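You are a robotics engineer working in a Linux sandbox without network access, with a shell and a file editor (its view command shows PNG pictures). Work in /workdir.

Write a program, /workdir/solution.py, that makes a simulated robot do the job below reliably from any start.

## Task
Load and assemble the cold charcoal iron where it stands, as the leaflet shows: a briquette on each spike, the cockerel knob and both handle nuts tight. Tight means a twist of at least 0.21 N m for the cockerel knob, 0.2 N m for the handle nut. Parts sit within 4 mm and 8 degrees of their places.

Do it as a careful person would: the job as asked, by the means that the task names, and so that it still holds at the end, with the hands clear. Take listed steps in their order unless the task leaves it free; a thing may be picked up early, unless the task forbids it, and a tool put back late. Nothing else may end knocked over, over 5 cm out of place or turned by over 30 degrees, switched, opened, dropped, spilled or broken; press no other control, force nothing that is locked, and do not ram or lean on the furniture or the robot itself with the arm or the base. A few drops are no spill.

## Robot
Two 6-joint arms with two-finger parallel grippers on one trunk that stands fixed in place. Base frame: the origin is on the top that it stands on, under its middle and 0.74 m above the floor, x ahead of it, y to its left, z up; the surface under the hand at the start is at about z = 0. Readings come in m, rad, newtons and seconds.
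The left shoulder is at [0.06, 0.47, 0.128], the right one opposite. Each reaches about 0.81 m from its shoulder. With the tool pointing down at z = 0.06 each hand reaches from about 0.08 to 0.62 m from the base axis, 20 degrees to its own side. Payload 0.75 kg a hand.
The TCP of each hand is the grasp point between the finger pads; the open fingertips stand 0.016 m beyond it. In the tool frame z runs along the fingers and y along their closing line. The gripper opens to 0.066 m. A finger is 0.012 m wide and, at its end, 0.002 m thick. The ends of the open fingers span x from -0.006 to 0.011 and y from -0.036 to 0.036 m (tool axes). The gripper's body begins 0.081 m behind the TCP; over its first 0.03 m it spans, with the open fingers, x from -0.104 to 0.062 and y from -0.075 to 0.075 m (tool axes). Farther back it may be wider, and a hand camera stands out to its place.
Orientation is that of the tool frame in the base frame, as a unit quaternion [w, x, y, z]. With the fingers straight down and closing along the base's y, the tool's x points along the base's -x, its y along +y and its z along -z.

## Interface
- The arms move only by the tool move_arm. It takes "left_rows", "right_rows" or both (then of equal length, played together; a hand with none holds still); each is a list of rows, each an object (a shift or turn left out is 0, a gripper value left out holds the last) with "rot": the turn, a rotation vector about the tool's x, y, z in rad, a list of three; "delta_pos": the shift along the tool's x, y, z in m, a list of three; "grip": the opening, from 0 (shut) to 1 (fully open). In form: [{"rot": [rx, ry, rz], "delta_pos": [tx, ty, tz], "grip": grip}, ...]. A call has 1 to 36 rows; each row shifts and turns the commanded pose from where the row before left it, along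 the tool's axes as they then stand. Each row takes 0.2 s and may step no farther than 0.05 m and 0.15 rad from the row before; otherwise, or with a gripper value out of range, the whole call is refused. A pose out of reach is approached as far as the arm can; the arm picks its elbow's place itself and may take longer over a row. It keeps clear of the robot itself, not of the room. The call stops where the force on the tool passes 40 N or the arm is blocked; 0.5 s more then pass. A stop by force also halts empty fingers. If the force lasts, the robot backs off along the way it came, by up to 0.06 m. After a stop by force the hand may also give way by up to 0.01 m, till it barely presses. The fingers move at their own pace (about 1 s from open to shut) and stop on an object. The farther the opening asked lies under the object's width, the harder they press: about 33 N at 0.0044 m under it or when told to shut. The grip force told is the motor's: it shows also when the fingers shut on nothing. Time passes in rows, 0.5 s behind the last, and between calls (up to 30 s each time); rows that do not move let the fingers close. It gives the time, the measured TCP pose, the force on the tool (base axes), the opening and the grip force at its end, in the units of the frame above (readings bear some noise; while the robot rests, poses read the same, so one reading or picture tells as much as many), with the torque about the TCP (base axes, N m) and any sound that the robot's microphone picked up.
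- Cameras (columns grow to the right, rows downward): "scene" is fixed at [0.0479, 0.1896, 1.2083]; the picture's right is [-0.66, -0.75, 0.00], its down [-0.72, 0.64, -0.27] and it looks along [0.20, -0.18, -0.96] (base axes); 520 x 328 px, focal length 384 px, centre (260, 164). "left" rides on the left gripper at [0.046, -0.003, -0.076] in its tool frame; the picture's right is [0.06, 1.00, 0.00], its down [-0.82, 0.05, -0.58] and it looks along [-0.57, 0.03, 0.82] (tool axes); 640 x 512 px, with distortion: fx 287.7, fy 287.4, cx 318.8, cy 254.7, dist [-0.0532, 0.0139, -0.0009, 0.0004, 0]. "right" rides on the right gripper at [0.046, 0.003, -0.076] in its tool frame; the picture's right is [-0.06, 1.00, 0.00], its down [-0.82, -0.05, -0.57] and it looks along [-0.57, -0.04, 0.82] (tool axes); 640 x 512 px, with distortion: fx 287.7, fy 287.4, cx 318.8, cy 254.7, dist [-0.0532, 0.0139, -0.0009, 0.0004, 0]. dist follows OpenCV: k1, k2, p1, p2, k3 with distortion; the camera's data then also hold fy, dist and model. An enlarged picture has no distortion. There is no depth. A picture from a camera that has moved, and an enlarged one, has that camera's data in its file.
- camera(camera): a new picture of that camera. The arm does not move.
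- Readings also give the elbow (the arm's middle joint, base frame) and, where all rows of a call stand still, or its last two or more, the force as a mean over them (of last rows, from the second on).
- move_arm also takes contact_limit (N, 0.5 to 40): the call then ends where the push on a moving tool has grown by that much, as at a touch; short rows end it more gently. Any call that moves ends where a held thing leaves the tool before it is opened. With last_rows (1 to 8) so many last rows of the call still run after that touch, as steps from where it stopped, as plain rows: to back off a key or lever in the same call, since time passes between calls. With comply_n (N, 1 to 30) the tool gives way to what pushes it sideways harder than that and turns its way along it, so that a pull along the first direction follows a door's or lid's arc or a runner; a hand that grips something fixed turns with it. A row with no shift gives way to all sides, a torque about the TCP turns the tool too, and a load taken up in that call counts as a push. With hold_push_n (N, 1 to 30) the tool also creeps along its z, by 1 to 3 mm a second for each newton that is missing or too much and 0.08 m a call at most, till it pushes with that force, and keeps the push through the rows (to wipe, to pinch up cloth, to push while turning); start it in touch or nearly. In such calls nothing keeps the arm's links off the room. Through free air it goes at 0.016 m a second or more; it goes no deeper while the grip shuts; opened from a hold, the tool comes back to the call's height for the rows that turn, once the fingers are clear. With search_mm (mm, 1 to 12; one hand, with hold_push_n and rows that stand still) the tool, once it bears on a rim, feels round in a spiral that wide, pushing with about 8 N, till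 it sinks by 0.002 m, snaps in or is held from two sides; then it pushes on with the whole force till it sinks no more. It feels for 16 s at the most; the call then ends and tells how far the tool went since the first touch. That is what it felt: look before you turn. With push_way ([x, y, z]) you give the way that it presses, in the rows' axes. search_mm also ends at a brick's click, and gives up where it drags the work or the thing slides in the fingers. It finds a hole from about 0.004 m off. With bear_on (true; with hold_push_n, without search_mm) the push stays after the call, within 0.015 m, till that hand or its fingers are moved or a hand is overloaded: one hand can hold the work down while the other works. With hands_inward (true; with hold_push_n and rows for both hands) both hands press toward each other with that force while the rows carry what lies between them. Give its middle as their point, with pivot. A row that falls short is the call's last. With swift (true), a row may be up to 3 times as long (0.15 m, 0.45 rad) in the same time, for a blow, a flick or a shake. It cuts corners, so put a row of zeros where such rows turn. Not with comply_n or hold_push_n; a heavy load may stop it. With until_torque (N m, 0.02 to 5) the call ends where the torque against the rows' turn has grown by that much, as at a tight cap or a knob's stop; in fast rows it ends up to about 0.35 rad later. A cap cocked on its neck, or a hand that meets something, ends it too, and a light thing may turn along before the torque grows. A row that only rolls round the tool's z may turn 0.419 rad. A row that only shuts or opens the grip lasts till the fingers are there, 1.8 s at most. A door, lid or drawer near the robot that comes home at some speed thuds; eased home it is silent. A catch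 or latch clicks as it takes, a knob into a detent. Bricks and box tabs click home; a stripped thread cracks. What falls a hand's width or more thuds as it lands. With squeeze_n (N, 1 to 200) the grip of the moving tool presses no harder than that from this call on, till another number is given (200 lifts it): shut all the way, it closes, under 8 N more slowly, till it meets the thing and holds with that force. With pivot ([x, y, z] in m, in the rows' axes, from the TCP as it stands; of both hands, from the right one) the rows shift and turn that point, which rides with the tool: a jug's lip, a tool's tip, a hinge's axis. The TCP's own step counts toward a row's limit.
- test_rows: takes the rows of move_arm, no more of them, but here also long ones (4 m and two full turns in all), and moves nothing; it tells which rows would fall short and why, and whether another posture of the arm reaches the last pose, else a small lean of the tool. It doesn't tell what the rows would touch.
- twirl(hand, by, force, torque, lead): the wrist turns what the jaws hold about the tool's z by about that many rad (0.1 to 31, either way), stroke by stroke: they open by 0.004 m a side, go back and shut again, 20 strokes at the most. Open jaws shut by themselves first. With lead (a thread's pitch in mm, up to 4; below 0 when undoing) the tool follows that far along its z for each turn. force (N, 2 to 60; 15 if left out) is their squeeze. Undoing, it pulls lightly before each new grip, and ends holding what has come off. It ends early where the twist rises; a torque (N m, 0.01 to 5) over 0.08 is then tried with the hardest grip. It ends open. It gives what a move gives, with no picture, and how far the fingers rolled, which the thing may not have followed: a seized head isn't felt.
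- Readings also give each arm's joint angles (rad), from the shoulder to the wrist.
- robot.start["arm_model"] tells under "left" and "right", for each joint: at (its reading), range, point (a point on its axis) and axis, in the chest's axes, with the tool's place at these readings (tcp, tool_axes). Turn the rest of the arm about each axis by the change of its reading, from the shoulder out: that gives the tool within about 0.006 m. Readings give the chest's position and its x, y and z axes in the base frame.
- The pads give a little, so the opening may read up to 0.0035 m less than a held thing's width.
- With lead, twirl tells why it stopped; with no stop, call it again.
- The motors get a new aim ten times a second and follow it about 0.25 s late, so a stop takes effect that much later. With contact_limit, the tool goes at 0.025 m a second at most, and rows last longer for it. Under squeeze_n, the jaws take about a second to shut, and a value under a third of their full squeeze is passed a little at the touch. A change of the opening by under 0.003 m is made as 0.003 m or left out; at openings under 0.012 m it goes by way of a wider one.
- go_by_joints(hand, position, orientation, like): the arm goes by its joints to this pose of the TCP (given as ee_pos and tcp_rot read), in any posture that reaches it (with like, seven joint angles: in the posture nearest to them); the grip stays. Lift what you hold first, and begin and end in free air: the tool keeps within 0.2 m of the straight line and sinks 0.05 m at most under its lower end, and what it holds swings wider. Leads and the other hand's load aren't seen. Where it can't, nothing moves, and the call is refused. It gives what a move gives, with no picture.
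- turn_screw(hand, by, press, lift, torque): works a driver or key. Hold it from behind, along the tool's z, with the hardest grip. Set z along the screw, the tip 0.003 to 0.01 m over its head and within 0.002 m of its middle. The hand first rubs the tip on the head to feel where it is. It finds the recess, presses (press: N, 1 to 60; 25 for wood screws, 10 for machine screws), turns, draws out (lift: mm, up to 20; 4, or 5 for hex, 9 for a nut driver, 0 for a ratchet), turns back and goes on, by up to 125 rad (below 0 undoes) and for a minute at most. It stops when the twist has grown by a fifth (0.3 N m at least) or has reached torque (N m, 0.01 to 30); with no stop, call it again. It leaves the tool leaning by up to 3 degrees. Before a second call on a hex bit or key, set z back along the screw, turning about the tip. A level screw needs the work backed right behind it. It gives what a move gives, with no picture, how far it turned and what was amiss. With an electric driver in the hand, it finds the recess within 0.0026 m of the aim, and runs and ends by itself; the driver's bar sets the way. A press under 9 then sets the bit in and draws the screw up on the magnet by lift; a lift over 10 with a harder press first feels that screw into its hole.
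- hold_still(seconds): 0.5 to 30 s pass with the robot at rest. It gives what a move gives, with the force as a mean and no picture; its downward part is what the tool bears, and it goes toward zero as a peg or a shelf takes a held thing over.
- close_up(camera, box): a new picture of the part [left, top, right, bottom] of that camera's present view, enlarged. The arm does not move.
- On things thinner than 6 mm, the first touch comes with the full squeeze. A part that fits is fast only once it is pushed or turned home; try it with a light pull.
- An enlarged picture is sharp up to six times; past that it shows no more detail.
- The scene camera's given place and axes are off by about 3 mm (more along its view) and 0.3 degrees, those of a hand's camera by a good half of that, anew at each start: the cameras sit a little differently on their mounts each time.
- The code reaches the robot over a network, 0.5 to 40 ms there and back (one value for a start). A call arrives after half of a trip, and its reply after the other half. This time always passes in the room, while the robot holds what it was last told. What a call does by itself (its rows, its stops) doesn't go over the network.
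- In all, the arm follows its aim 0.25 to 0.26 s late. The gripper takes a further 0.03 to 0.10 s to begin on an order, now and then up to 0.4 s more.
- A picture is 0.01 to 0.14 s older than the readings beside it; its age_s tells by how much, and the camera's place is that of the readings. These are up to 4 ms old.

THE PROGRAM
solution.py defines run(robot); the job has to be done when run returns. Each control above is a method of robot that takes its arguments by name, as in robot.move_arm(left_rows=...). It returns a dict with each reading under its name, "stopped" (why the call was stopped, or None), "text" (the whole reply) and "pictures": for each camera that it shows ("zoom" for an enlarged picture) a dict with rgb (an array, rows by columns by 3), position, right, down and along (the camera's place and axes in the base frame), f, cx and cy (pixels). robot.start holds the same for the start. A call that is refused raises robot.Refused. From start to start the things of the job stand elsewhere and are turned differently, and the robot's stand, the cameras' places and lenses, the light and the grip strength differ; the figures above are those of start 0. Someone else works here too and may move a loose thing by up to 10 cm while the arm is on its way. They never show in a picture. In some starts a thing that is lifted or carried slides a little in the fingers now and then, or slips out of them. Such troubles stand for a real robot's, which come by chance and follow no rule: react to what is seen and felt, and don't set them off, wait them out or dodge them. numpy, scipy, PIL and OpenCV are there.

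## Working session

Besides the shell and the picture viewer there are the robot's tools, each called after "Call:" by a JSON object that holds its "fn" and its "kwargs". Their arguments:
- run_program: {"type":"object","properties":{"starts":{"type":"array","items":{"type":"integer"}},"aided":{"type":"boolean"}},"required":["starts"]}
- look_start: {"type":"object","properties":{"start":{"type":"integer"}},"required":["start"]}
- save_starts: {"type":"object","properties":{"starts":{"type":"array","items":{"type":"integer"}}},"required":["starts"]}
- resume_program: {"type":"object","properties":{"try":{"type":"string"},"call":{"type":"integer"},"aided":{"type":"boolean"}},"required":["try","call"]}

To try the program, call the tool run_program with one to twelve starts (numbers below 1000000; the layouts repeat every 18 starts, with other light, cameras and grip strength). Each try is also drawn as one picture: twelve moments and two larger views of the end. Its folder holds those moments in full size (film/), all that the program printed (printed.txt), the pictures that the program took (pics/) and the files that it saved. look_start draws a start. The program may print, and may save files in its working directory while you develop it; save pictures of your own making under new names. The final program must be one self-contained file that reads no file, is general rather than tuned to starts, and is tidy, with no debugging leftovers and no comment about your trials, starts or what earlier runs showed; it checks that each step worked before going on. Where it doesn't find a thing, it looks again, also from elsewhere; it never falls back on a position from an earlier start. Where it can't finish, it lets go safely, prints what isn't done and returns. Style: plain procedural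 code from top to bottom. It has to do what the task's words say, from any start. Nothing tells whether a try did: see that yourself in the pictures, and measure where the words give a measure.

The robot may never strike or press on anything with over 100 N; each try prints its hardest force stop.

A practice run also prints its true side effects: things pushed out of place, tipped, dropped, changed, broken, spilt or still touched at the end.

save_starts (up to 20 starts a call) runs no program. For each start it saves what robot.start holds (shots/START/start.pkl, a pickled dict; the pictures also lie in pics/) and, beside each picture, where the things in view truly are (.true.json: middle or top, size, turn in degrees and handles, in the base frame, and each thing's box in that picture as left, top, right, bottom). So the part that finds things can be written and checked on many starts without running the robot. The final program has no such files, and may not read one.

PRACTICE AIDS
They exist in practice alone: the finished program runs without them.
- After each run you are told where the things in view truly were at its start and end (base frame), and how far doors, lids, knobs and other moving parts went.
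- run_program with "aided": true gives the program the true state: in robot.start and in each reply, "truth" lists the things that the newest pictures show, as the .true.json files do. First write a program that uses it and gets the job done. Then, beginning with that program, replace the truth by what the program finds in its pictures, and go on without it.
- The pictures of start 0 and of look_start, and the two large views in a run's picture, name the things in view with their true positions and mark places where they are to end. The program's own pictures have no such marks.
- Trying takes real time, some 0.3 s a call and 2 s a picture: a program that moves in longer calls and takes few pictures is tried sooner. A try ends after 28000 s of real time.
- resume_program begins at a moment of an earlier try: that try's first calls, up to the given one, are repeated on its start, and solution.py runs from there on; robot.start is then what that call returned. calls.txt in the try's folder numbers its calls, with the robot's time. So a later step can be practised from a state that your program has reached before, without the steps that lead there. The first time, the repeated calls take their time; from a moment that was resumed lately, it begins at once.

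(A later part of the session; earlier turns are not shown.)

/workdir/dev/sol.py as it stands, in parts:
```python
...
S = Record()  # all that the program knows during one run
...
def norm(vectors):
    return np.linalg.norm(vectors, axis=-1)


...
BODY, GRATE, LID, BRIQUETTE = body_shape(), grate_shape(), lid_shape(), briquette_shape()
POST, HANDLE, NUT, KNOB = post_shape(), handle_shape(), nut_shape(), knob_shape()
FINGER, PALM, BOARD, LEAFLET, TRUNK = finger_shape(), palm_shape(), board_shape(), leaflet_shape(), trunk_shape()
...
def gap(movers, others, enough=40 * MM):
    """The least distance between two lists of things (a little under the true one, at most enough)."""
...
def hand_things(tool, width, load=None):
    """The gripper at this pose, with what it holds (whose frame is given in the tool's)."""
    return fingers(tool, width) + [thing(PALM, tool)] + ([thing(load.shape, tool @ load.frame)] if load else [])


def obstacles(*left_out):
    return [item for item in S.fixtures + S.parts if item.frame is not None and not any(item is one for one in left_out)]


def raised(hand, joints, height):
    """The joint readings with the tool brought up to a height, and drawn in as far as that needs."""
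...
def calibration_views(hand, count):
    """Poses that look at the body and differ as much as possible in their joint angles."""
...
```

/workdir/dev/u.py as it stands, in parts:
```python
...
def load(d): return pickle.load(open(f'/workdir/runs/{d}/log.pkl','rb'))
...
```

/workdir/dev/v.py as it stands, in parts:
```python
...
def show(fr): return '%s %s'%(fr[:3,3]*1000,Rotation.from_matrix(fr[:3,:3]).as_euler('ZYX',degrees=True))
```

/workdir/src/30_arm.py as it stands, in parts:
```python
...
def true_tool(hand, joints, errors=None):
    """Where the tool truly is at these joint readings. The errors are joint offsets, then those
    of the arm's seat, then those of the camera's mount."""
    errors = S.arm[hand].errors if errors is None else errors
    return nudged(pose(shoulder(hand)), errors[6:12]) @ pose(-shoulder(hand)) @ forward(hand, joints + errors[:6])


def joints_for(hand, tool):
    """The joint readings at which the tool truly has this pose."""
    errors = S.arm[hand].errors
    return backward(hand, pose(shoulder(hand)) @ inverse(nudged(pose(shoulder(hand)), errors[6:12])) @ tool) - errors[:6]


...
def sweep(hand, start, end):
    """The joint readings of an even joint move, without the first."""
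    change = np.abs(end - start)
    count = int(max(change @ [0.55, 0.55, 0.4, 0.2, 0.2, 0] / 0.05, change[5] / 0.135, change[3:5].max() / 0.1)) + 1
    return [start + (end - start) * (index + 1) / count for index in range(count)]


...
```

Call:
{"fn": "run_program", "kwargs": {"starts": [0,3,4,6,10,12,14,8]}}

```text
start 0: the program ran to its end; ended at 127 s after 80 calls; force stops 0; side effects: none; picture: runs/012_start0/film.png
truly, at the start (base frame, m): fire grate middle [0.255, 0.219, 0.033], turned 61.0 degrees; charcoal briquette middle [0.25, -0.225, 0.029], turned -90.0 degrees; charcoal briquette middle [0.211, -0.377, 0.029], turned -133.0 degrees; charcoal briquette middle [0.128, -0.284, 0.021], turned -117.0 degrees; charcoal briquette middle [0.31, -0.225, 0.029], turned -90.0 degrees; charcoal briquette middle [0.298, -0.336, 0.029], turned -107.0 degrees; charcoal briquette middle [0.182, -0.267, 0.012], turned 52.0 degrees; iron lid middle [0.422, 0.177, 0.056], turned -90.0 degrees; handle post middle [0.5, -0.042, 0.036], turned -136.0 degrees; handle post middle [0.409, -0.045, 0.036], turned -70.0 degrees; wooden handle middle [0.515, -0.385, 0.017], turned -25.0 degrees; cockerel knob middle [0.447, -0.095, 0.018], turned 104.0 degrees; handle nut middle [0.435, -0.202, 0.016], turned -15.0 degrees; handle nut middle [0.382, -0.303, 0.016], turned -136.0 degrees; teal t-shirt middle [0.389, 0.459, 0.036], its own corners (two of the hem, then the upper outer ends) [[0.385, 0.538, 0.005], [0.393, 0.466, 0.005], [0.291, 0.41, 0.005], [0.466, 0.514, 0.005]], the middle of its top edge [0.366, 0.375, 0.009], 21% lying open; washing tray middle [0.38, 0.462, 0.03], turned -90.0 degrees
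truly, at the end (base frame, m): fire grate middle [0.255, 0.219, 0.033], turned 61.0 degrees; charcoal briquette middle [0.25, -0.225, 0.029], turned -90.0 degrees; charcoal briquette middle [0.211, -0.377, 0.029], turned -133.0 degrees; charcoal briquette middle [0.128, -0.284, 0.021], turned -117.0 degrees; charcoal briquette middle [0.31, -0.225, 0.029], turned -90.0 degrees; charcoal briquette middle [0.298, -0.336, 0.029], turned -107.0 degrees; charcoal briquette middle [0.182, -0.267, 0.012], turned 52.0 degrees; iron lid middle [0.422, 0.177, 0.056], turned -90.0 degrees; handle post middle [0.5, -0.042, 0.036], turned -136.0 degrees; handle post middle [0.409, -0.045, 0.036], turned -70.0 degrees; wooden handle middle [0.515, -0.385, 0.017], turned -25.0 degrees; cockerel knob middle [0.447, -0.095, 0.018], turned 104.0 degrees; handle nut middle [0.435, -0.202, 0.016], turned -15.0 degrees; handle nut middle [0.382, -0.303, 0.016], turned -136.0 degrees; charcoal iron body middle [0.325, -0.058, 0.049], turned -90.0 degrees; teal t-shirt middle [0.389, 0.459, 0.036], its own corners (two of the hem, then the upper outer ends) [[0.385, 0.538, 0.005], [0.393, 0.466, 0.005], [0.291, 0.41, 0.005], [0.466, 0.514, 0.005]], the middle of its top edge [0.366, 0.375, 0.009], 21% lying open
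right [0, 1, 1, 1, 0, 0, 1, 0] [ 0. -5. -2. 11. 33. 52.  0.  0. -1.  2.  6.  0.  2.  0. -2. -1.  3.  1.] [5.118 0.035]
left [0, 0, 2, 1, 0, 0, 0, 2] [  1.   1.   1.  16. -16. -12.  -1.   1.   1.   0.  -1.  -0.  -1.   1.   1.   3.   1.  -0.] [5.193 0.052]
[324.  -41.6   8. ] [-90.4  -0.    0. ]

start 3: the program ran to its end; ended at 130 s after 79 calls; force stops 0; side effects: none; picture: runs/012_start3/film.png
truly, at the start (base frame, m): fire grate middle [0.206, 0.246, 0.033], turned -121.0 degrees; charcoal briquette middle [0.169, -0.208, 0.029], turned -4.0 degrees; charcoal briquette middle [0.24, -0.344, 0.029], turned -113.0 degrees; charcoal briquette middle [0.089, -0.349, 0.021], turned -12.0 degrees; charcoal briquette middle [0.26, -0.175, 0.029], turned -90.0 degrees; charcoal briquette middle [0.222, -0.293, 0.029], turned -128.0 degrees; charcoal briquette middle [0.059, -0.255, 0.021], turned 171.0 degrees; iron lid middle [0.372, 0.227, 0.056], turned -90.0 degrees; handle post middle [0.367, -0.076, 0.036], turned 155.0 degrees; handle post middle [0.395, 0.007, 0.036], turned -25.0 degrees; wooden handle middle [0.412, -0.35, 0.018], turned -18.0 degrees; cockerel knob middle [0.452, -0.048, 0.018], turned 170.0 degrees; handle nut middle [0.454, -0.146, 0.016], turned -132.0 degrees; handle nut middle [0.454, -0.281, 0.016], turned 105.0 degrees; charcoal iron body middle [0.275, -0.009, 0.049], turned -90.0 degrees; beige work board middle [0.31, 0.0, 0.011], turned -90.0 degrees
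truly, at the end (base frame, m): fire grate middle [0.206, 0.246, 0.033], turned -121.0 degrees; charcoal briquette middle [0.169, -0.208, 0.029], turned -4.0 degrees; charcoal briquette middle [0.24, -0.344, 0.029], turned -113.0 degrees; charcoal briquette middle [0.089, -0.349, 0.021], turned -12.0 degrees; charcoal briquette middle [0.26, -0.175, 0.029], turned -90.0 degrees; charcoal briquette middle [0.222, -0.293, 0.029], turned -128.0 degrees; charcoal briquette middle [0.059, -0.255, 0.021], turned 171.0 degrees; iron lid middle [0.372, 0.227, 0.056], turned -90.0 degrees; handle post middle [0.367, -0.076, 0.036], turned 155.0 degrees; handle post middle [0.395, 0.007, 0.036], turned -25.0 degrees; wooden handle middle [0.412, -0.35, 0.018], turned -18.0 degrees; cockerel knob middle [0.452, -0.048, 0.018], turned 170.0 degrees; handle nut middle [0.454, -0.146, 0.016], turned -132.0 degrees; handle nut middle [0.454, -0.281, 0.016], turned 105.0 degrees; charcoal iron body middle [0.275, -0.009, 0.049], turned -90.0 degrees; beige work board middle [0.31, 0.0, 0.011], turned -90.0 degrees
right [0, 0, 0, 0, 0, 0, 0, 0] [  0.   3.  -1. -31.  19.  -9.  -0.   0.  -0.  -4.  -1.   0.   1.  -1.   2.  -1.  -2.   0.] [5.318 0.052]
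left [0, 1, 1, 0, 0, 0, 1, 1] [  8.  -3.   5. -43.  20.  22.   0.  -2.   1.   1.   4.  -2.  -1.   1.  -3.   2.  -1.  -1.] [5.187 0.047]
[270.9  10.3   8. ] [-89.8   0.    0. ]

start 4: the program ran to its end; ended at 130 s after 80 calls; force stops 0; side effects: none; picture: runs/012_start4/film.png
truly, at the start (base frame, m): fire grate middle [0.231, 0.204, 0.033], turned -124.0 degrees; charcoal briquette middle [0.158, -0.231, 0.021], turned -101.0 degrees; charcoal briquette middle [0.184, -0.381, 0.012], turned 88.0 degrees; charcoal briquette middle [0.256, -0.288, 0.029], turned 47.0 degrees; charcoal briquette middle [0.503, -0.28, 0.029], turned -99.0 degrees; charcoal briquette middle [0.298, -0.375, 0.029], turned -10.0 degrees; charcoal briquette middle [0.116, -0.288, 0.021], turned 104.0 degrees; iron lid middle [0.422, 0.177, 0.056], turned -90.0 degrees; handle post middle [0.504, -0.05, 0.036], turned -42.0 degrees; handle post middle [0.458, -0.24, 0.036], turned 13.0 degrees; wooden handle middle [0.421, -0.382, 0.018], turned 38.0 degrees; cockerel knob middle [0.514, 0.08, 0.015], turned 98.0 degrees; handle nut middle [0.44, -0.171, 0.016], turned -102.0 degrees; handle nut middle [0.318, -0.427, 0.016], turned 109.0 degrees; teal t-shirt middle [0.389, 0.459, 0.036], its own corners (two of the hem, then the upper outer ends) [[0.385, 0.538, 0.005], [0.393, 0.466, 0.005], [0.291, 0.41, 0.005], [0.466, 0.514, 0.005]], the middle of its top edge [0.366, 0.375, 0.009], 21% lying open; washing tray middle [0.38, 0.462, 0.03], turned -90.0 degrees
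truly, at the end (base frame, m): fire grate middle [0.231, 0.204, 0.033], turned -124.0 degrees; charcoal briquette middle [0.158, -0.231, 0.021], turned -101.0 degrees; charcoal briquette middle [0.184, -0.381, 0.012], turned 88.0 degrees; charcoal briquette middle [0.256, -0.288, 0.029], turned 47.0 degrees; charcoal briquette middle [0.503, -0.28, 0.029], turned -99.0 degrees; charcoal briquette middle [0.298, -0.375, 0.029], turned -10.0 degrees; charcoal briquette middle [0.116, -0.288, 0.021], turned 104.0 degrees; iron lid middle [0.422, 0.177, 0.056], turned -90.0 degrees; handle post middle [0.504, -0.05, 0.036], turned -42.0 degrees; handle post middle [0.458, -0.24, 0.036], turned 13.0 degrees; wooden handle middle [0.421, -0.382, 0.018], turned 38.0 degrees; cockerel knob middle [0.514, 0.08, 0.015], turned 98.0 degrees; handle nut middle [0.44, -0.171, 0.016], turned -102.0 degrees; handle nut middle [0.318, -0.427, 0.016], turned 109.0 degrees; charcoal iron body middle [0.325, -0.058, 0.049], turned -90.0 degrees; teal t-shirt middle [0.389, 0.459, 0.036], its own corners (two of the hem, then the upper outer ends) [[0.385, 0.538, 0.005], [0.393, 0.466, 0.005], [0.291, 0.41, 0.005], [0.466, 0.514, 0.005]], the middle of its top edge [0.366, 0.375, 0.009], 21% lying open
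right [0, 0, 0, 0, 0, 0, 0, 0] [ 0. -7. -4. -4. 23. 38.  0.  0. -1.  1.  9.  0. -2. -1.  1.  1.  2.  1.] [5.283 0.092]
left [0, 1, 0, 2, 0, 1, 0, 0] [  7.   2.   5.   5. -55. -41.  -2.  -0.  -1.   3.  -6.  -2.  -1.   2.  -1.   3.  -1.  -0.] [5.273 0.007]
[328.  -42.8   8. ] [-90.6  -0.    0. ]

start 6: the program ran to its end; ended at 123 s after 80 calls; force stops 0; side effects: none; picture: runs/012_start6/film.png
truly, at the start (base frame, m): fire grate middle [0.295, 0.226, 0.033], turned 93.0 degrees; charcoal briquette middle [0.25, -0.225, 0.029], turned -90.0 degrees; charcoal briquette middle [0.25, -0.283, 0.029], turned -90.0 degrees; charcoal briquette middle [0.309, -0.365, 0.029], turned -3.0 degrees; charcoal briquette middle [0.31, -0.225, 0.029], turned -90.0 degrees; charcoal briquette middle [0.253, -0.401, 0.029], turned 34.0 degrees; charcoal briquette middle [0.166, -0.333, 0.021], turned 173.0 degrees; iron lid middle [0.422, 0.177, 0.056], turned -90.0 degrees; handle post middle [0.408, -0.157, 0.036], turned -171.0 degrees; handle post middle [0.495, -0.185, 0.036], turned 2.0 degrees; wooden handle middle [0.402, -0.32, 0.018], turned -96.0 degrees; cockerel knob middle [0.484, -0.142, 0.018], turned -46.0 degrees; handle nut middle [0.45, 0.013, 0.016], turned -20.0 degrees; handle nut middle [0.532, -0.324, 0.013], turned 90.0 degrees; teal t-shirt middle [0.389, 0.459, 0.036], its own corners (two of the hem, then the upper outer ends) [[0.385, 0.538, 0.005], [0.393, 0.466, 0.005], [0.291, 0.41, 0.005], [0.466, 0.514, 0.005]], the middle of its top edge [0.366, 0.375, 0.009], 21% lying open; washing tray middle [0.38, 0.462, 0.03], turned -90.0 degrees
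truly, at the end (base frame, m): fire grate middle [0.295, 0.226, 0.033], turned 93.0 degrees; charcoal briquette middle [0.25, -0.225, 0.029], turned -90.0 degrees; charcoal briquette middle [0.25, -0.283, 0.029], turned -90.0 degrees; charcoal briquette middle [0.309, -0.365, 0.029], turned -3.0 degrees; charcoal briquette middle [0.31, -0.225, 0.029], turned -90.0 degrees; charcoal briquette middle [0.253, -0.401, 0.029], turned 34.0 degrees; charcoal briquette middle [0.166, -0.333, 0.021], turned 173.0 degrees; iron lid middle [0.422, 0.177, 0.056], turned -90.0 degrees; handle post middle [0.408, -0.157, 0.036], turned -171.0 degrees; handle post middle [0.495, -0.185, 0.036], turned 2.0 degrees; wooden handle middle [0.402, -0.32, 0.018], turned -96.0 degrees; cockerel knob middle [0.484, -0.142, 0.018], turned -46.0 degrees; handle nut middle [0.45, 0.013, 0.016], turned -20.0 degrees; handle nut middle [0.532, -0.324, 0.013], turned 90.0 degrees; charcoal iron body middle [0.325, -0.058, 0.049], turned -90.0 degrees; teal t-shirt middle [0.389, 0.459, 0.036], its own corners (two of the hem, then the upper outer ends) [[0.385, 0.538, 0.005], [0.393, 0.466, 0.005], [0.291, 0.41, 0.005], [0.466, 0.514, 0.005]], the middle of its top edge [0.366, 0.375, 0.009], 21% lying open
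right [1, 1, 0, 1, 0, 1, 0, 1] [  0.  -0.  -8. -18. -36. -35.  -0.  -0.  -1.  -2.   5.   0.   1.  -1.  -0.  -2.  -1.  -0.] [5.136 0.063]
left [0, 1, 1, 0, 0, 0, 0, 1] [ -6.  -4.   2. -16.  25.  62.   2.  -1.   1.   1.   4.   2.  -1.   1.   2.   0.  -2.  -1.] [5.1   0.072]
[327.7 -36.4   8. ] [-89.3  -0.    0. ]

start 10: the program ran to its end; ended at 134 s after 80 calls; force stops 0; side effects: none; picture: runs/012_start10/film.png
truly, at the start (base frame, m): fire grate middle [0.187, 0.289, 0.033], turned 116.0 degrees; charcoal briquette middle [0.127, -0.152, 0.012], turned 93.0 degrees; charcoal briquette middle [0.132, -0.318, 0.021], turned -27.0 degrees; charcoal briquette middle [0.291, -0.341, 0.029], turned 12.0 degrees; charcoal briquette middle [0.496, -0.286, 0.012], turned -118.0 degrees; charcoal briquette middle [0.22, -0.352, 0.029], turned 141.0 degrees; charcoal briquette middle [0.283, -0.26, 0.029], turned -139.0 degrees; iron lid middle [0.372, 0.227, 0.056], turned -90.0 degrees; handle post middle [0.43, -0.173, 0.036], turned 66.0 degrees; handle post middle [0.388, -0.106, 0.036], turned -45.0 degrees; wooden handle middle [0.436, -0.248, 0.018], turned 1.0 degrees; cockerel knob middle [0.428, 0.031, 0.018], turned 77.0 degrees; handle nut middle [0.437, -0.128, 0.016], turned -84.0 degrees; handle nut middle [0.387, -0.327, 0.016], turned -142.0 degrees; charcoal iron body middle [0.275, -0.008, 0.049], turned -90.0 degrees; beige work board middle [0.31, 0.0, 0.011], turned -90.0 degrees
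truly, at the end (base frame, m): fire grate middle [0.187, 0.289, 0.033], turned 116.0 degrees; charcoal briquette middle [0.127, -0.152, 0.012], turned 93.0 degrees; charcoal briquette middle [0.132, -0.318, 0.021], turned -27.0 degrees; charcoal briquette middle [0.291, -0.341, 0.029], turned 12.0 degrees; charcoal briquette middle [0.496, -0.286, 0.012], turned -118.0 degrees; charcoal briquette middle [0.22, -0.352, 0.029], turned 141.0 degrees; charcoal briquette middle [0.283, -0.26, 0.029], turned -139.0 degrees; iron lid middle [0.372, 0.227, 0.056], turned -90.0 degrees; handle post middle [0.43, -0.173, 0.036], turned 66.0 degrees; handle post middle [0.388, -0.106, 0.036], turned -45.0 degrees; wooden handle middle [0.436, -0.248, 0.018], turned 1.0 degrees; cockerel knob middle [0.428, 0.031, 0.018], turned 77.0 degrees; handle nut middle [0.437, -0.128, 0.016], turned -84.0 degrees; handle nut middle [0.387, -0.327, 0.016], turned -142.0 degrees; charcoal iron body middle [0.275, -0.008, 0.049], turned -90.0 degrees; beige work board middle [0.31, 0.0, 0.011], turned -90.0 degrees
right [2, 1, 1, 1, 0, 1, 0, 0] [  1.  -4. -14. -76. -29.  76.  -0.  -0.  -2.  -4.   6.   0.   2.   0.  -3.  -3.  -0.   1.] [5.153 0.065]
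left [0, 0, 0, 0, 0, 1, 0, 0] [ -3.   3.   4.  10. -33. -34.   2.  -1.   0.  -0.  -5.   1.   1.  -0.   1.  -2.  -0.   0.] [5.159 0.1  ]
[282.    8.4   8. ] [-90.   0.  -0.]

start 12: the program crashed; ended at 45 s after 14 calls; force stops 0; side effects: none; picture: runs/012_start12/film.png
truly, at the start (base frame, m): fire grate middle [0.188, 0.304, 0.029], turned -6.0 degrees; charcoal briquette middle [0.133, -0.208, 0.012], turned 86.0 degrees; charcoal briquette middle [0.213, -0.348, 0.029], turned -179.0 degrees; charcoal briquette middle [0.233, -0.296, 0.029], turned -20.0 degrees; charcoal briquette middle [0.26, -0.175, 0.029], turned -90.0 degrees; charcoal briquette middle [0.061, -0.305, 0.021], turned 7.0 degrees; charcoal briquette middle [0.161, -0.336, 0.029], turned 95.0 degrees; iron lid middle [0.372, 0.227, 0.056], turned -90.0 degrees; handle post middle [0.455, 0.201, 0.036], turned 154.0 degrees; handle post middle [0.441, -0.138, 0.036], turned 119.0 degrees; wooden handle middle [0.399, -0.221, 0.018], turned -25.0 degrees; cockerel knob middle [0.423, 0.085, 0.018], turned 91.0 degrees; handle nut middle [0.431, -0.081, 0.016], turned -59.0 degrees; handle nut middle [0.442, -0.312, 0.016], turned 43.0 degrees; charcoal iron body middle [0.275, -0.008, 0.049], turned -90.0 degrees; beige work board middle [0.31, 0.0, 0.011], turned -90.0 degrees
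truly, at the end (base frame, m): fire grate middle [0.188, 0.304, 0.029], turned -6.0 degrees; charcoal briquette middle [0.133, -0.208, 0.012], turned 86.0 degrees; charcoal briquette middle [0.213, -0.348, 0.029], turned -179.0 degrees; charcoal briquette middle [0.26, -0.175, 0.029], turned -90.0 degrees; charcoal briquette middle [0.061, -0.305, 0.021], turned 7.0 degrees; iron lid middle [0.372, 0.227, 0.056], turned -90.0 degrees; handle post middle [0.455, 0.201, 0.036], turned 154.0 degrees; handle post middle [0.441, -0.138, 0.036], turned 119.0 degrees; wooden handle middle [0.399, -0.221, 0.018], turned -25.0 degrees; cockerel knob middle [0.423, 0.085, 0.018], turned 91.0 degrees; handle nut middle [0.431, -0.081, 0.016], turned -59.0 degrees; handle nut middle [0.442, -0.312, 0.016], turned 43.0 degrees; charcoal iron body middle [0.275, -0.008, 0.049], turned -90.0 degrees; beige work board middle [0.31, 0.0, 0.011], turned -90.0 degrees; teal t-shirt middle [0.339, 0.509, 0.036], its own corners (two of the hem, then the upper outer ends) [[0.335, 0.588, 0.005], [0.343, 0.516, 0.005], [0.241, 0.46, 0.005], [0.416, 0.564, 0.005]], the middle of its top edge [0.316, 0.425, 0.009], 21% lying open; washing tray middle [0.33, 0.512, 0.03], turned -90.0 degrees
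Traceback (most recent call last):
  File "solution.py", line 934, in run
    TAG[0]='cal'; n=len(S.sightings); calibrate_arm(h)
                                      ~~~~~~~~~~~~~^^^
  File "solution.py", line 907, in calibrate_arm
    travel(hand, tool)
    ~~~~~~^^^^^^^^^^^^
  File "solution.py", line 786, in travel
    raise Trouble("no free way for the arm")
<run_path>.Trouble: no free way for the arm

start 14: the program ran to its end; ended at 135 s after 81 calls; force stops 0; side effects: none; picture: runs/012_start14/film.png
truly, at the start (base frame, m): fire grate middle [0.216, 0.259, 0.029], turned 176.0 degrees; charcoal briquette middle [0.223, -0.226, 0.029], turned -180.0 degrees; charcoal briquette middle [0.226, -0.304, 0.029], turned 58.0 degrees; charcoal briquette middle [0.172, -0.33, 0.021], turned 153.0 degrees; charcoal briquette middle [0.31, -0.225, 0.029], turned -90.0 degrees; charcoal briquette middle [0.291, -0.348, 0.029], turned 169.0 degrees; charcoal briquette middle [0.245, -0.352, 0.029], turned 10.0 degrees; iron lid middle [0.422, 0.177, 0.056], turned -90.0 degrees; handle post middle [0.531, 0.087, 0.027], turned 125.0 degrees; handle post middle [0.435, -0.094, 0.036], turned -56.0 degrees; wooden handle middle [0.43, -0.281, 0.018], turned -1.0 degrees; cockerel knob middle [0.438, -0.17, 0.018], turned 73.0 degrees; handle nut middle [0.506, -0.208, 0.016], turned -22.0 degrees; handle nut middle [0.354, -0.41, 0.016], turned 152.0 degrees; charcoal iron body middle [0.325, -0.058, 0.049], turned -90.0 degrees; beige work board middle [0.36, -0.05, 0.011], turned -90.0 degrees
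truly, at the end (base frame, m): fire grate middle [0.216, 0.259, 0.029], turned 176.0 degrees; charcoal briquette middle [0.223, -0.226, 0.029], turned -180.0 degrees; charcoal briquette middle [0.226, -0.304, 0.029], turned 58.0 degrees; charcoal briquette middle [0.172, -0.33, 0.021], turned 153.0 degrees; charcoal briquette middle [0.31, -0.225, 0.029], turned -90.0 degrees; charcoal briquette middle [0.291, -0.348, 0.029], turned 169.0 degrees; charcoal briquette middle [0.245, -0.352, 0.029], turned 10.0 degrees; iron lid middle [0.422, 0.177, 0.056], turned -90.0 degrees; handle post middle [0.531, 0.087, 0.027], turned 125.0 degrees; handle post middle [0.435, -0.094, 0.036], turned -56.0 degrees; wooden handle middle [0.43, -0.281, 0.018], turned -1.0 degrees; cockerel knob middle [0.438, -0.17, 0.018], turned 73.0 degrees; handle nut middle [0.506, -0.208, 0.016], turned -22.0 degrees; handle nut middle [0.354, -0.41, 0.016], turned 152.0 degrees; charcoal iron body middle [0.325, -0.058, 0.049], turned -90.0 degrees; beige work board middle [0.36, -0.05, 0.011], turned -90.0 degrees
right [0, 0, 0, 0, 0, 0, 0, 0] [ -0.   2.   2.  25.  -6. -14.   0.  -0.  -0.   1.  -3.  -0.   0.  -0.  -0.  -0.   0.  -0.] [5.242 0.076]
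left [0, 0, 1, 0, 0, 0, 0, 0] [  7.  -0.  -0. -46.  -1. -15.  -1.  -1.  -0.   2.   1.  -2.   0.  -1.  -3.  -1.   1.   0.] [5.004 0.082]
[326.2 -37.3   8. ] [-89.8  -0.   -0. ]

start 8: the program ran to its end; ended at 134 s after 80 calls; force stops 0; side effects: none; picture: runs/012_start8/film.png
truly, at the start (base frame, m): fire grate middle [0.231, 0.22, 0.033], turned -119.0 degrees; charcoal briquette middle [0.25, -0.225, 0.029], turned -90.0 degrees; charcoal briquette middle [0.345, -0.284, 0.029], turned 145.0 degrees; charcoal briquette middle [0.274, -0.284, 0.029], turned -158.0 degrees; charcoal briquette middle [0.418, -0.27, 0.029], turned -131.0 degrees; charcoal briquette middle [0.171, -0.338, 0.012], turned 59.0 degrees; charcoal briquette middle [0.329, -0.361, 0.029], turned -134.0 degrees; iron lid middle [0.422, 0.177, 0.056], turned -90.0 degrees; handle post middle [0.452, -0.018, 0.036], turned -27.0 degrees; handle post middle [0.393, -0.206, 0.036], turned 173.0 degrees; wooden handle middle [0.435, -0.416, 0.018], turned -81.0 degrees; cockerel knob middle [0.508, -0.031, 0.013], turned -75.0 degrees; handle nut middle [0.437, -0.167, 0.016], turned -162.0 degrees; handle nut middle [0.527, -0.31, 0.013], turned -83.0 degrees; charcoal iron body middle [0.325, -0.059, 0.049], turned -90.0 degrees; beige work board middle [0.36, -0.05, 0.011], turned -90.0 degrees
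truly, at the end (base frame, m): fire grate middle [0.231, 0.22, 0.033], turned -119.0 degrees; charcoal briquette middle [0.25, -0.225, 0.029], turned -90.0 degrees; charcoal briquette middle [0.345, -0.284, 0.029], turned 145.0 degrees; charcoal briquette middle [0.274, -0.284, 0.029], turned -158.0 degrees; charcoal briquette middle [0.418, -0.27, 0.029], turned -131.0 degrees; charcoal briquette middle [0.171, -0.338, 0.012], turned 59.0 degrees; charcoal briquette middle [0.329, -0.361, 0.029], turned -134.0 degrees; iron lid middle [0.422, 0.177, 0.056], turned -90.0 degrees; handle post middle [0.452, -0.018, 0.036], turned -27.0 degrees; handle post middle [0.393, -0.206, 0.036], turned 173.0 degrees; wooden handle middle [0.435, -0.416, 0.018], turned -81.0 degrees; cockerel knob middle [0.508, -0.031, 0.013], turned -75.0 degrees; handle nut middle [0.437, -0.167, 0.016], turned -162.0 degrees; handle nut middle [0.527, -0.31, 0.013], turned -83.0 degrees; charcoal iron body middle [0.325, -0.059, 0.049], turned -90.0 degrees; teal t-shirt middle [0.389, 0.459, 0.036], its own corners (two of the hem, then the upper outer ends) [[0.385, 0.538, 0.005], [0.393, 0.466, 0.005], [0.291, 0.41, 0.005], [0.466, 0.514, 0.005]], the middle of its top edge [0.366, 0.375, 0.009], 21% lying open
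right [2, 0, 1, 1, 0, 2, 2, 5] [ -1.   3. -18.  73.  25. -13.   0.  -0.  -2.   6.   3.  -0.   2.   0.  -2.  -3.  -0.  -0.] [5.215 0.034]
left [0, 0, 0, 0, 0, 0, 0, 0] [-4.  3. -1.  1.  5. 99. -1.  2.  0. -0. -2.  1. -2.  0.  2. -1.  0. -1.] [5.209 0.018]
[325.3 -37.1   8. ] [-89.8  -0.   -0. ]
```

```bash
cd /workdir && cat dev/v.py dev/t8.py && cat runs/012_start12/calls.txt | cut -c1-200
```

```text
import sys; sys.path.insert(0,'/workdir/dev')
import subprocess; subprocess.run('cd /workdir; cat src/*.py > dev/sol.py',shell=True)
from sol import *
import sol, pickle, json, glob, time
from u import load, sheet, plot
np.set_printoptions(precision=2,suppress=True,linewidth=200)
def setup(start):
    S0=pickle.load(open(f'/workdir/shots/{start%18}/start.pkl','rb'))
    S.arm={h:Record(errors=np.zeros(18),mount=inverse(read_pose(S0,h))@camera_pose(S0['pictures'][h]),width=0.066) for h in HANDS}
    return S0
def pic(e):
    if 'picture' in e: return e['picture']
    S.arm[e['hand']].width=e.get('width',0.066); d=e['pic']
    if 'dist' in d:
        K=np.array([[d['f'],0,d['cx']-.5],[0,d['fy'],d['cy']-.5],[0,0,1]]); K2=K.copy(); K2[1,1]=d['f']
        d=dict(d,rgb=cv2.undistort(d['rgb'],K,np.array(d['dist']),None,K2))
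    p=make_picture(e['hand'],d); return p
def draw(p,things,camera=None,s=1,others=(),gamma=1.0,im=None,col=(0,255,0),crop=False):
    camera=camera_of(p) if camera is None else camera
    if im is None: im=cv2.resize((255*(p.image/255.)**gamma).astype(np.uint8),None,fx=s,fy=s,interpolation=cv2.INTER_CUBIC)
    al=[]
    for t in things:
        P,A,Ln,_=visible_edges(t.shape,t.frame,p,camera,[o for o in list(things)+list(others) if o is not t])
        uv=(pixels(p,camera,P)+0.5)*s-0.5; al.append(uv)
        for u,v in uv: cv2.circle(im,(int(round(u*16)),int(round(v*16))),14,col,-1,cv2.LINE_AA,4)
    if crop and len(np.vstack(al)):
        al=np.vstack(al); a=np.maximum(al.min(0)-25,0).astype(int); b=(al.max(0)+25).astype(int); im=im[a[1]:b[1],a[0]:b[0]]
    return im
def show(fr): return '%s %s'%(fr[:3,3]*1000,Rotation.from_matrix(fr[:3,:3]).as_euler('ZYX',degrees=True))
from v import *
S0=pickle.load(open('shots/0/start.pkl','rb')); begin(Record(start=S0))
for h in HANDS:
    for p,pi in OVERVIEWS[h]: print(in_range(joints_for(h,tool_pose(p,pitch=pi*DEG))),joints_for(h,tool_pose(p,pitch=pi*DEG)),gap(hand_things(tool_pose(p,pitch=pi*DEG),0.066),obstacles(),0.1))
for B in ([0.325,-0.04,0.008],[0.275,0.01,0.008]):
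  S.body=thing(BODY,pose(B,turn(EZ*-90*DEG))); S.fixtures=S.fixtures[:1]+[S.body]
  for h in HANDS:
    t=time.time(); V=calibration_views(h,7); print(h,time.time()-t)
    for T in V: print('  ',T[:3,3],joints_for(h,T))
1 7.4 s move_arm
2 9.8 s move_arm
3 9.8 s close_up
4 17.3 s move_arm
5 17.3 s close_up
6 24.1 s move_arm
7 24.1 s close_up
8 27.6 s move_arm
9 27.6 s close_up
10 35.4 s move_arm
11 35.4 s close_up
12 43.7 s move_arm
13 44.6 s move_arm
14 44.6 s close_up
```

View /workdir/runs/012_start10/film.png

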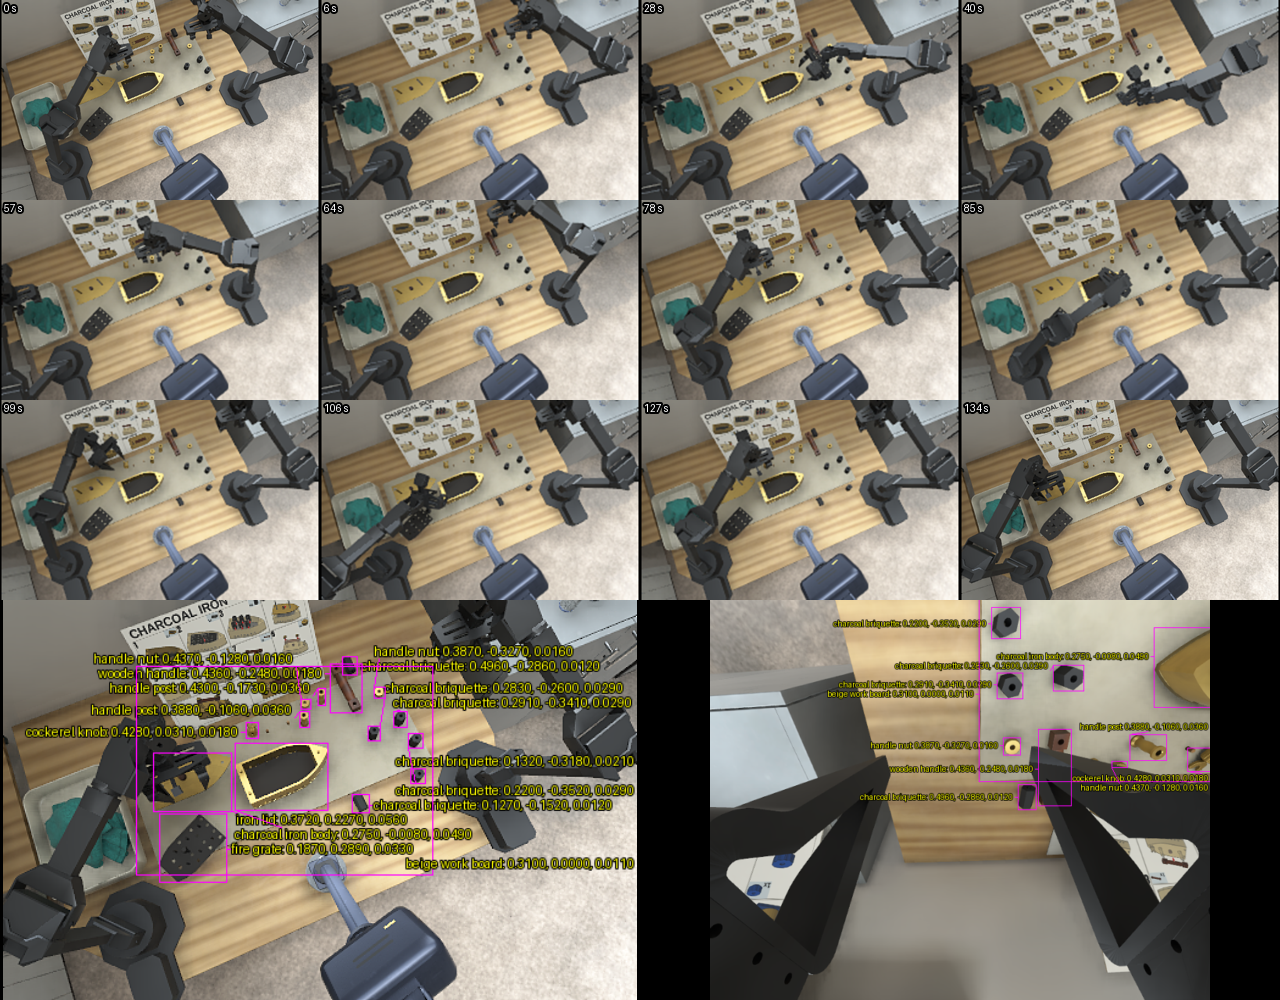

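```bash
cd /workdir && cat >> dev/v.py <<'EOF'
def restore(path):
    L=pickle.load(open(path,'rb'))
    st=[e for e in L if e['tag']=='state'][-1]['state']
    for k,v in st.items(): setattr(S,k,v)
    canon(st)
    return L
def canon(st):
    sh={s.name:s for s in (BODY,GRATE,LID,BRIQUETTE,POST,HANDLE,NUT,KNOB,BOARD,LEAFLET,TRUNK)}
    for t in list(S.fixtures)+list(S.parts)+list(S.landmarks): t.shape=sh[t.shape.name]
EOF
cat > dev/t9.py <<'EOF'
from v import *
L=restore('runs/012_start12/log.pkl')
print(show(S.body.frame))
V=calibration_views('right',7)
for T in V: print(T[:3,3],joints_for('right',T))
print(S.arm['right'].joints)
for T in V:
  hand='right'; arm=S.arm[hand]; goal=joints_for(hand,T)
  for height in (0.13,0.21,0.3):
    stops = [arm.joints, raised(hand, arm.joints, height), raised(hand, goal, height), goal]
    path = [joints for start, end in zip(stops, stops[1:]) if norm(end - start) > 1e-6 for joints in sweep(hand, start, end)] or [goal]
    print(height,[round(1000*min(gap(hand_things(true_tool(hand,j),.066),[o]) for j in path)) for o in obstacles()])
EOF
python dev/t9.py
```

```text
[281.16   6.77   8.  ] [-90.49   0.    -0.01]
[0.24 0.01 0.18] [ 1.38  0.69  0.74 -0.4   1.83 -2.93]
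[ 0.36 -0.05  0.21] [ 0.78  0.72  0.6   0.55  1.92 -2.71]
[ 0.27 -0.12  0.19] [ 0.85 -0.21  2.1   0.63  0.69 -1.51]
[ 0.33 -0.07  0.16] [ 0.7   0.4   1.41  0.78  1.39 -1.22]
[ 0.19 -0.08  0.19] [ 1.49 -0.13  2.02 -0.69  0.84  1.7 ]
[ 0.35 -0.05  0.21] [0.75 0.61 0.81 0.59 1.8  2.32]
[0.23 0.02 0.17] [ 1.41  0.71  0.74 -0.46  1.84  2.79]
[ 1.41  0.78  0.6  -0.46  1.91  0.78]
0.13 [25, 40]
0.21 [20, 40]
0.3 [4, 40]
0.13 [40, 40]
0.21 [40, 40]
0.3 [14, 40]
0.13 [40, 40]
0.21 [40, 40]
0.3 [14, 40]
0.13 [40, 31]
0.21 [40, 40]
0.3 [14, 40]
0.13 [-6, 40]
0.21 [-5, 40]
0.3 [-6, 40]
0.13 [40, 40]
0.21 [40, 40]
0.3 [14, 40]
0.13 [32, 40]
0.21 [23, 40]
0.3 [2, 40]
```

```bash
cd /workdir && cat dev/u.py | head -40 && cat > dev/t10.py <<'EOF'
from v import *
L=restore('runs/012_start%s/log.pkl'%sys.argv[1])
W=[e['picture'] for e in L if e['tag']=='wide']
ims=[]
for p in W:
    ims.append(cv2.resize(p.image,None,fx=.75,fy=.75,interpolation=cv2.INTER_AREA))
print(W[0].image.shape,W[0].f)
rows=[np.hstack(ims[i:i+3]) for i in (0,3,6)]
cv2.imwrite('tmp/a.png',np.vstack(rows)[...,::-1])
EOF
python dev/t10.py 10
```

```text
import pickle, numpy as np, cv2
def load(d): return pickle.load(open(f'/workdir/runs/{d}/log.pkl','rb'))
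def sheet(ims,name,n=3,s=1.0,labels=None):
    out=[]
    H=max(i.shape[0] for i in ims); W=max(i.shape[1] for i in ims)
    for k,im in enumerate(ims):
        c=np.zeros((H,W,3),np.uint8); c[:im.shape[0],:im.shape[1]]=im[:,:,::-1]
        c=cv2.resize(c,None,fx=s,fy=s,interpolation=cv2.INTER_AREA if s<1 else cv2.INTER_CUBIC)
        cv2.putText(c,str(labels[k] if labels else k),(3,16),0,0.55,(0,0,255),2)
        out.append(c)
    while len(out)%n: out.append(out[0]*0)
    cv2.imwrite(name,np.vstack([np.hstack(out[i:i+n]) for i in range(0,len(out),n)]))
def proj(p,X):
    d=np.asarray(X)-p['position']; z=d@p['along']
    x=d@p['right']/z; y=d@p['down']/z
    if 'dist' in p:
        k1,k2,p1,p2,k3=p['dist']; r2=x*x+y*y; g=1+k1*r2+k2*r2*r2
        x,y=x*g+2*p1*x*y+p2*(r2+2*x*x), y*g+p1*(r2+2*y*y)+2*p2*x*y
    return np.stack([p['cx']+p['f']*x,p['cy']+p.get('fy',p['f'])*y],-1)
def ortho(p,c,yaw,z,hx,hy,res=0.00033,grid=True):
    xs=np.arange(-hx,hx,res); ys=np.arange(hy,-hy,-res)
    X,Y=np.meshgrid(xs,ys); a=np.radians(yaw)
    W=np.stack([c[0]+X*np.cos(a)-Y*np.sin(a),c[1]+X*np.sin(a)+Y*np.cos(a),X*0+z],-1)
    uv=proj(p,W).astype(np.float32)-0.5
    im=cv2.remap(p['rgb'],uv[...,0],uv[...,1],cv2.INTER_CUBIC)
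    if grid:
        o=im.copy()
        for x in range(-int(hx*100),int(hx*100)+1):
            u=int(round((x/100+hx)/res)); cv2.line(o,(u,0),(u,im.shape[0]),(0,255,255),1)
        for y in range(-int(hy*100),int(hy*100)+1):
            v=int(round((hy-y/100)/res)); cv2.line(o,(0,v),(im.shape[1],v),(0,255,255),1)
        im=cv2.addWeighted(im,0.75,o,0.25,0)
        for x in range(-int(hx*100),int(hx*100)+1,2):
            cv2.putText(im,str(x*10),(int(round((x/100+hx)/res))-10,im.shape[0]-3),0,0.35,(255,0,0),1)
        for y in range(-int(hy*100),int(hy*100)+1,2):
            cv2.putText(im,str(y*10),(0,int(round((hy-y/100)/res))+3),0,0.35,(255,0,0),1)
    return im
def plot(series,w=500,h=220,title='',dots=False):
    im=np.full((h,w,3),255,np.uint8)
    xs=np.concatenate([s[0] for s in series]); ys=np.concatenate([s[1] for s in series])
(512, 640, 3) 273.0
```

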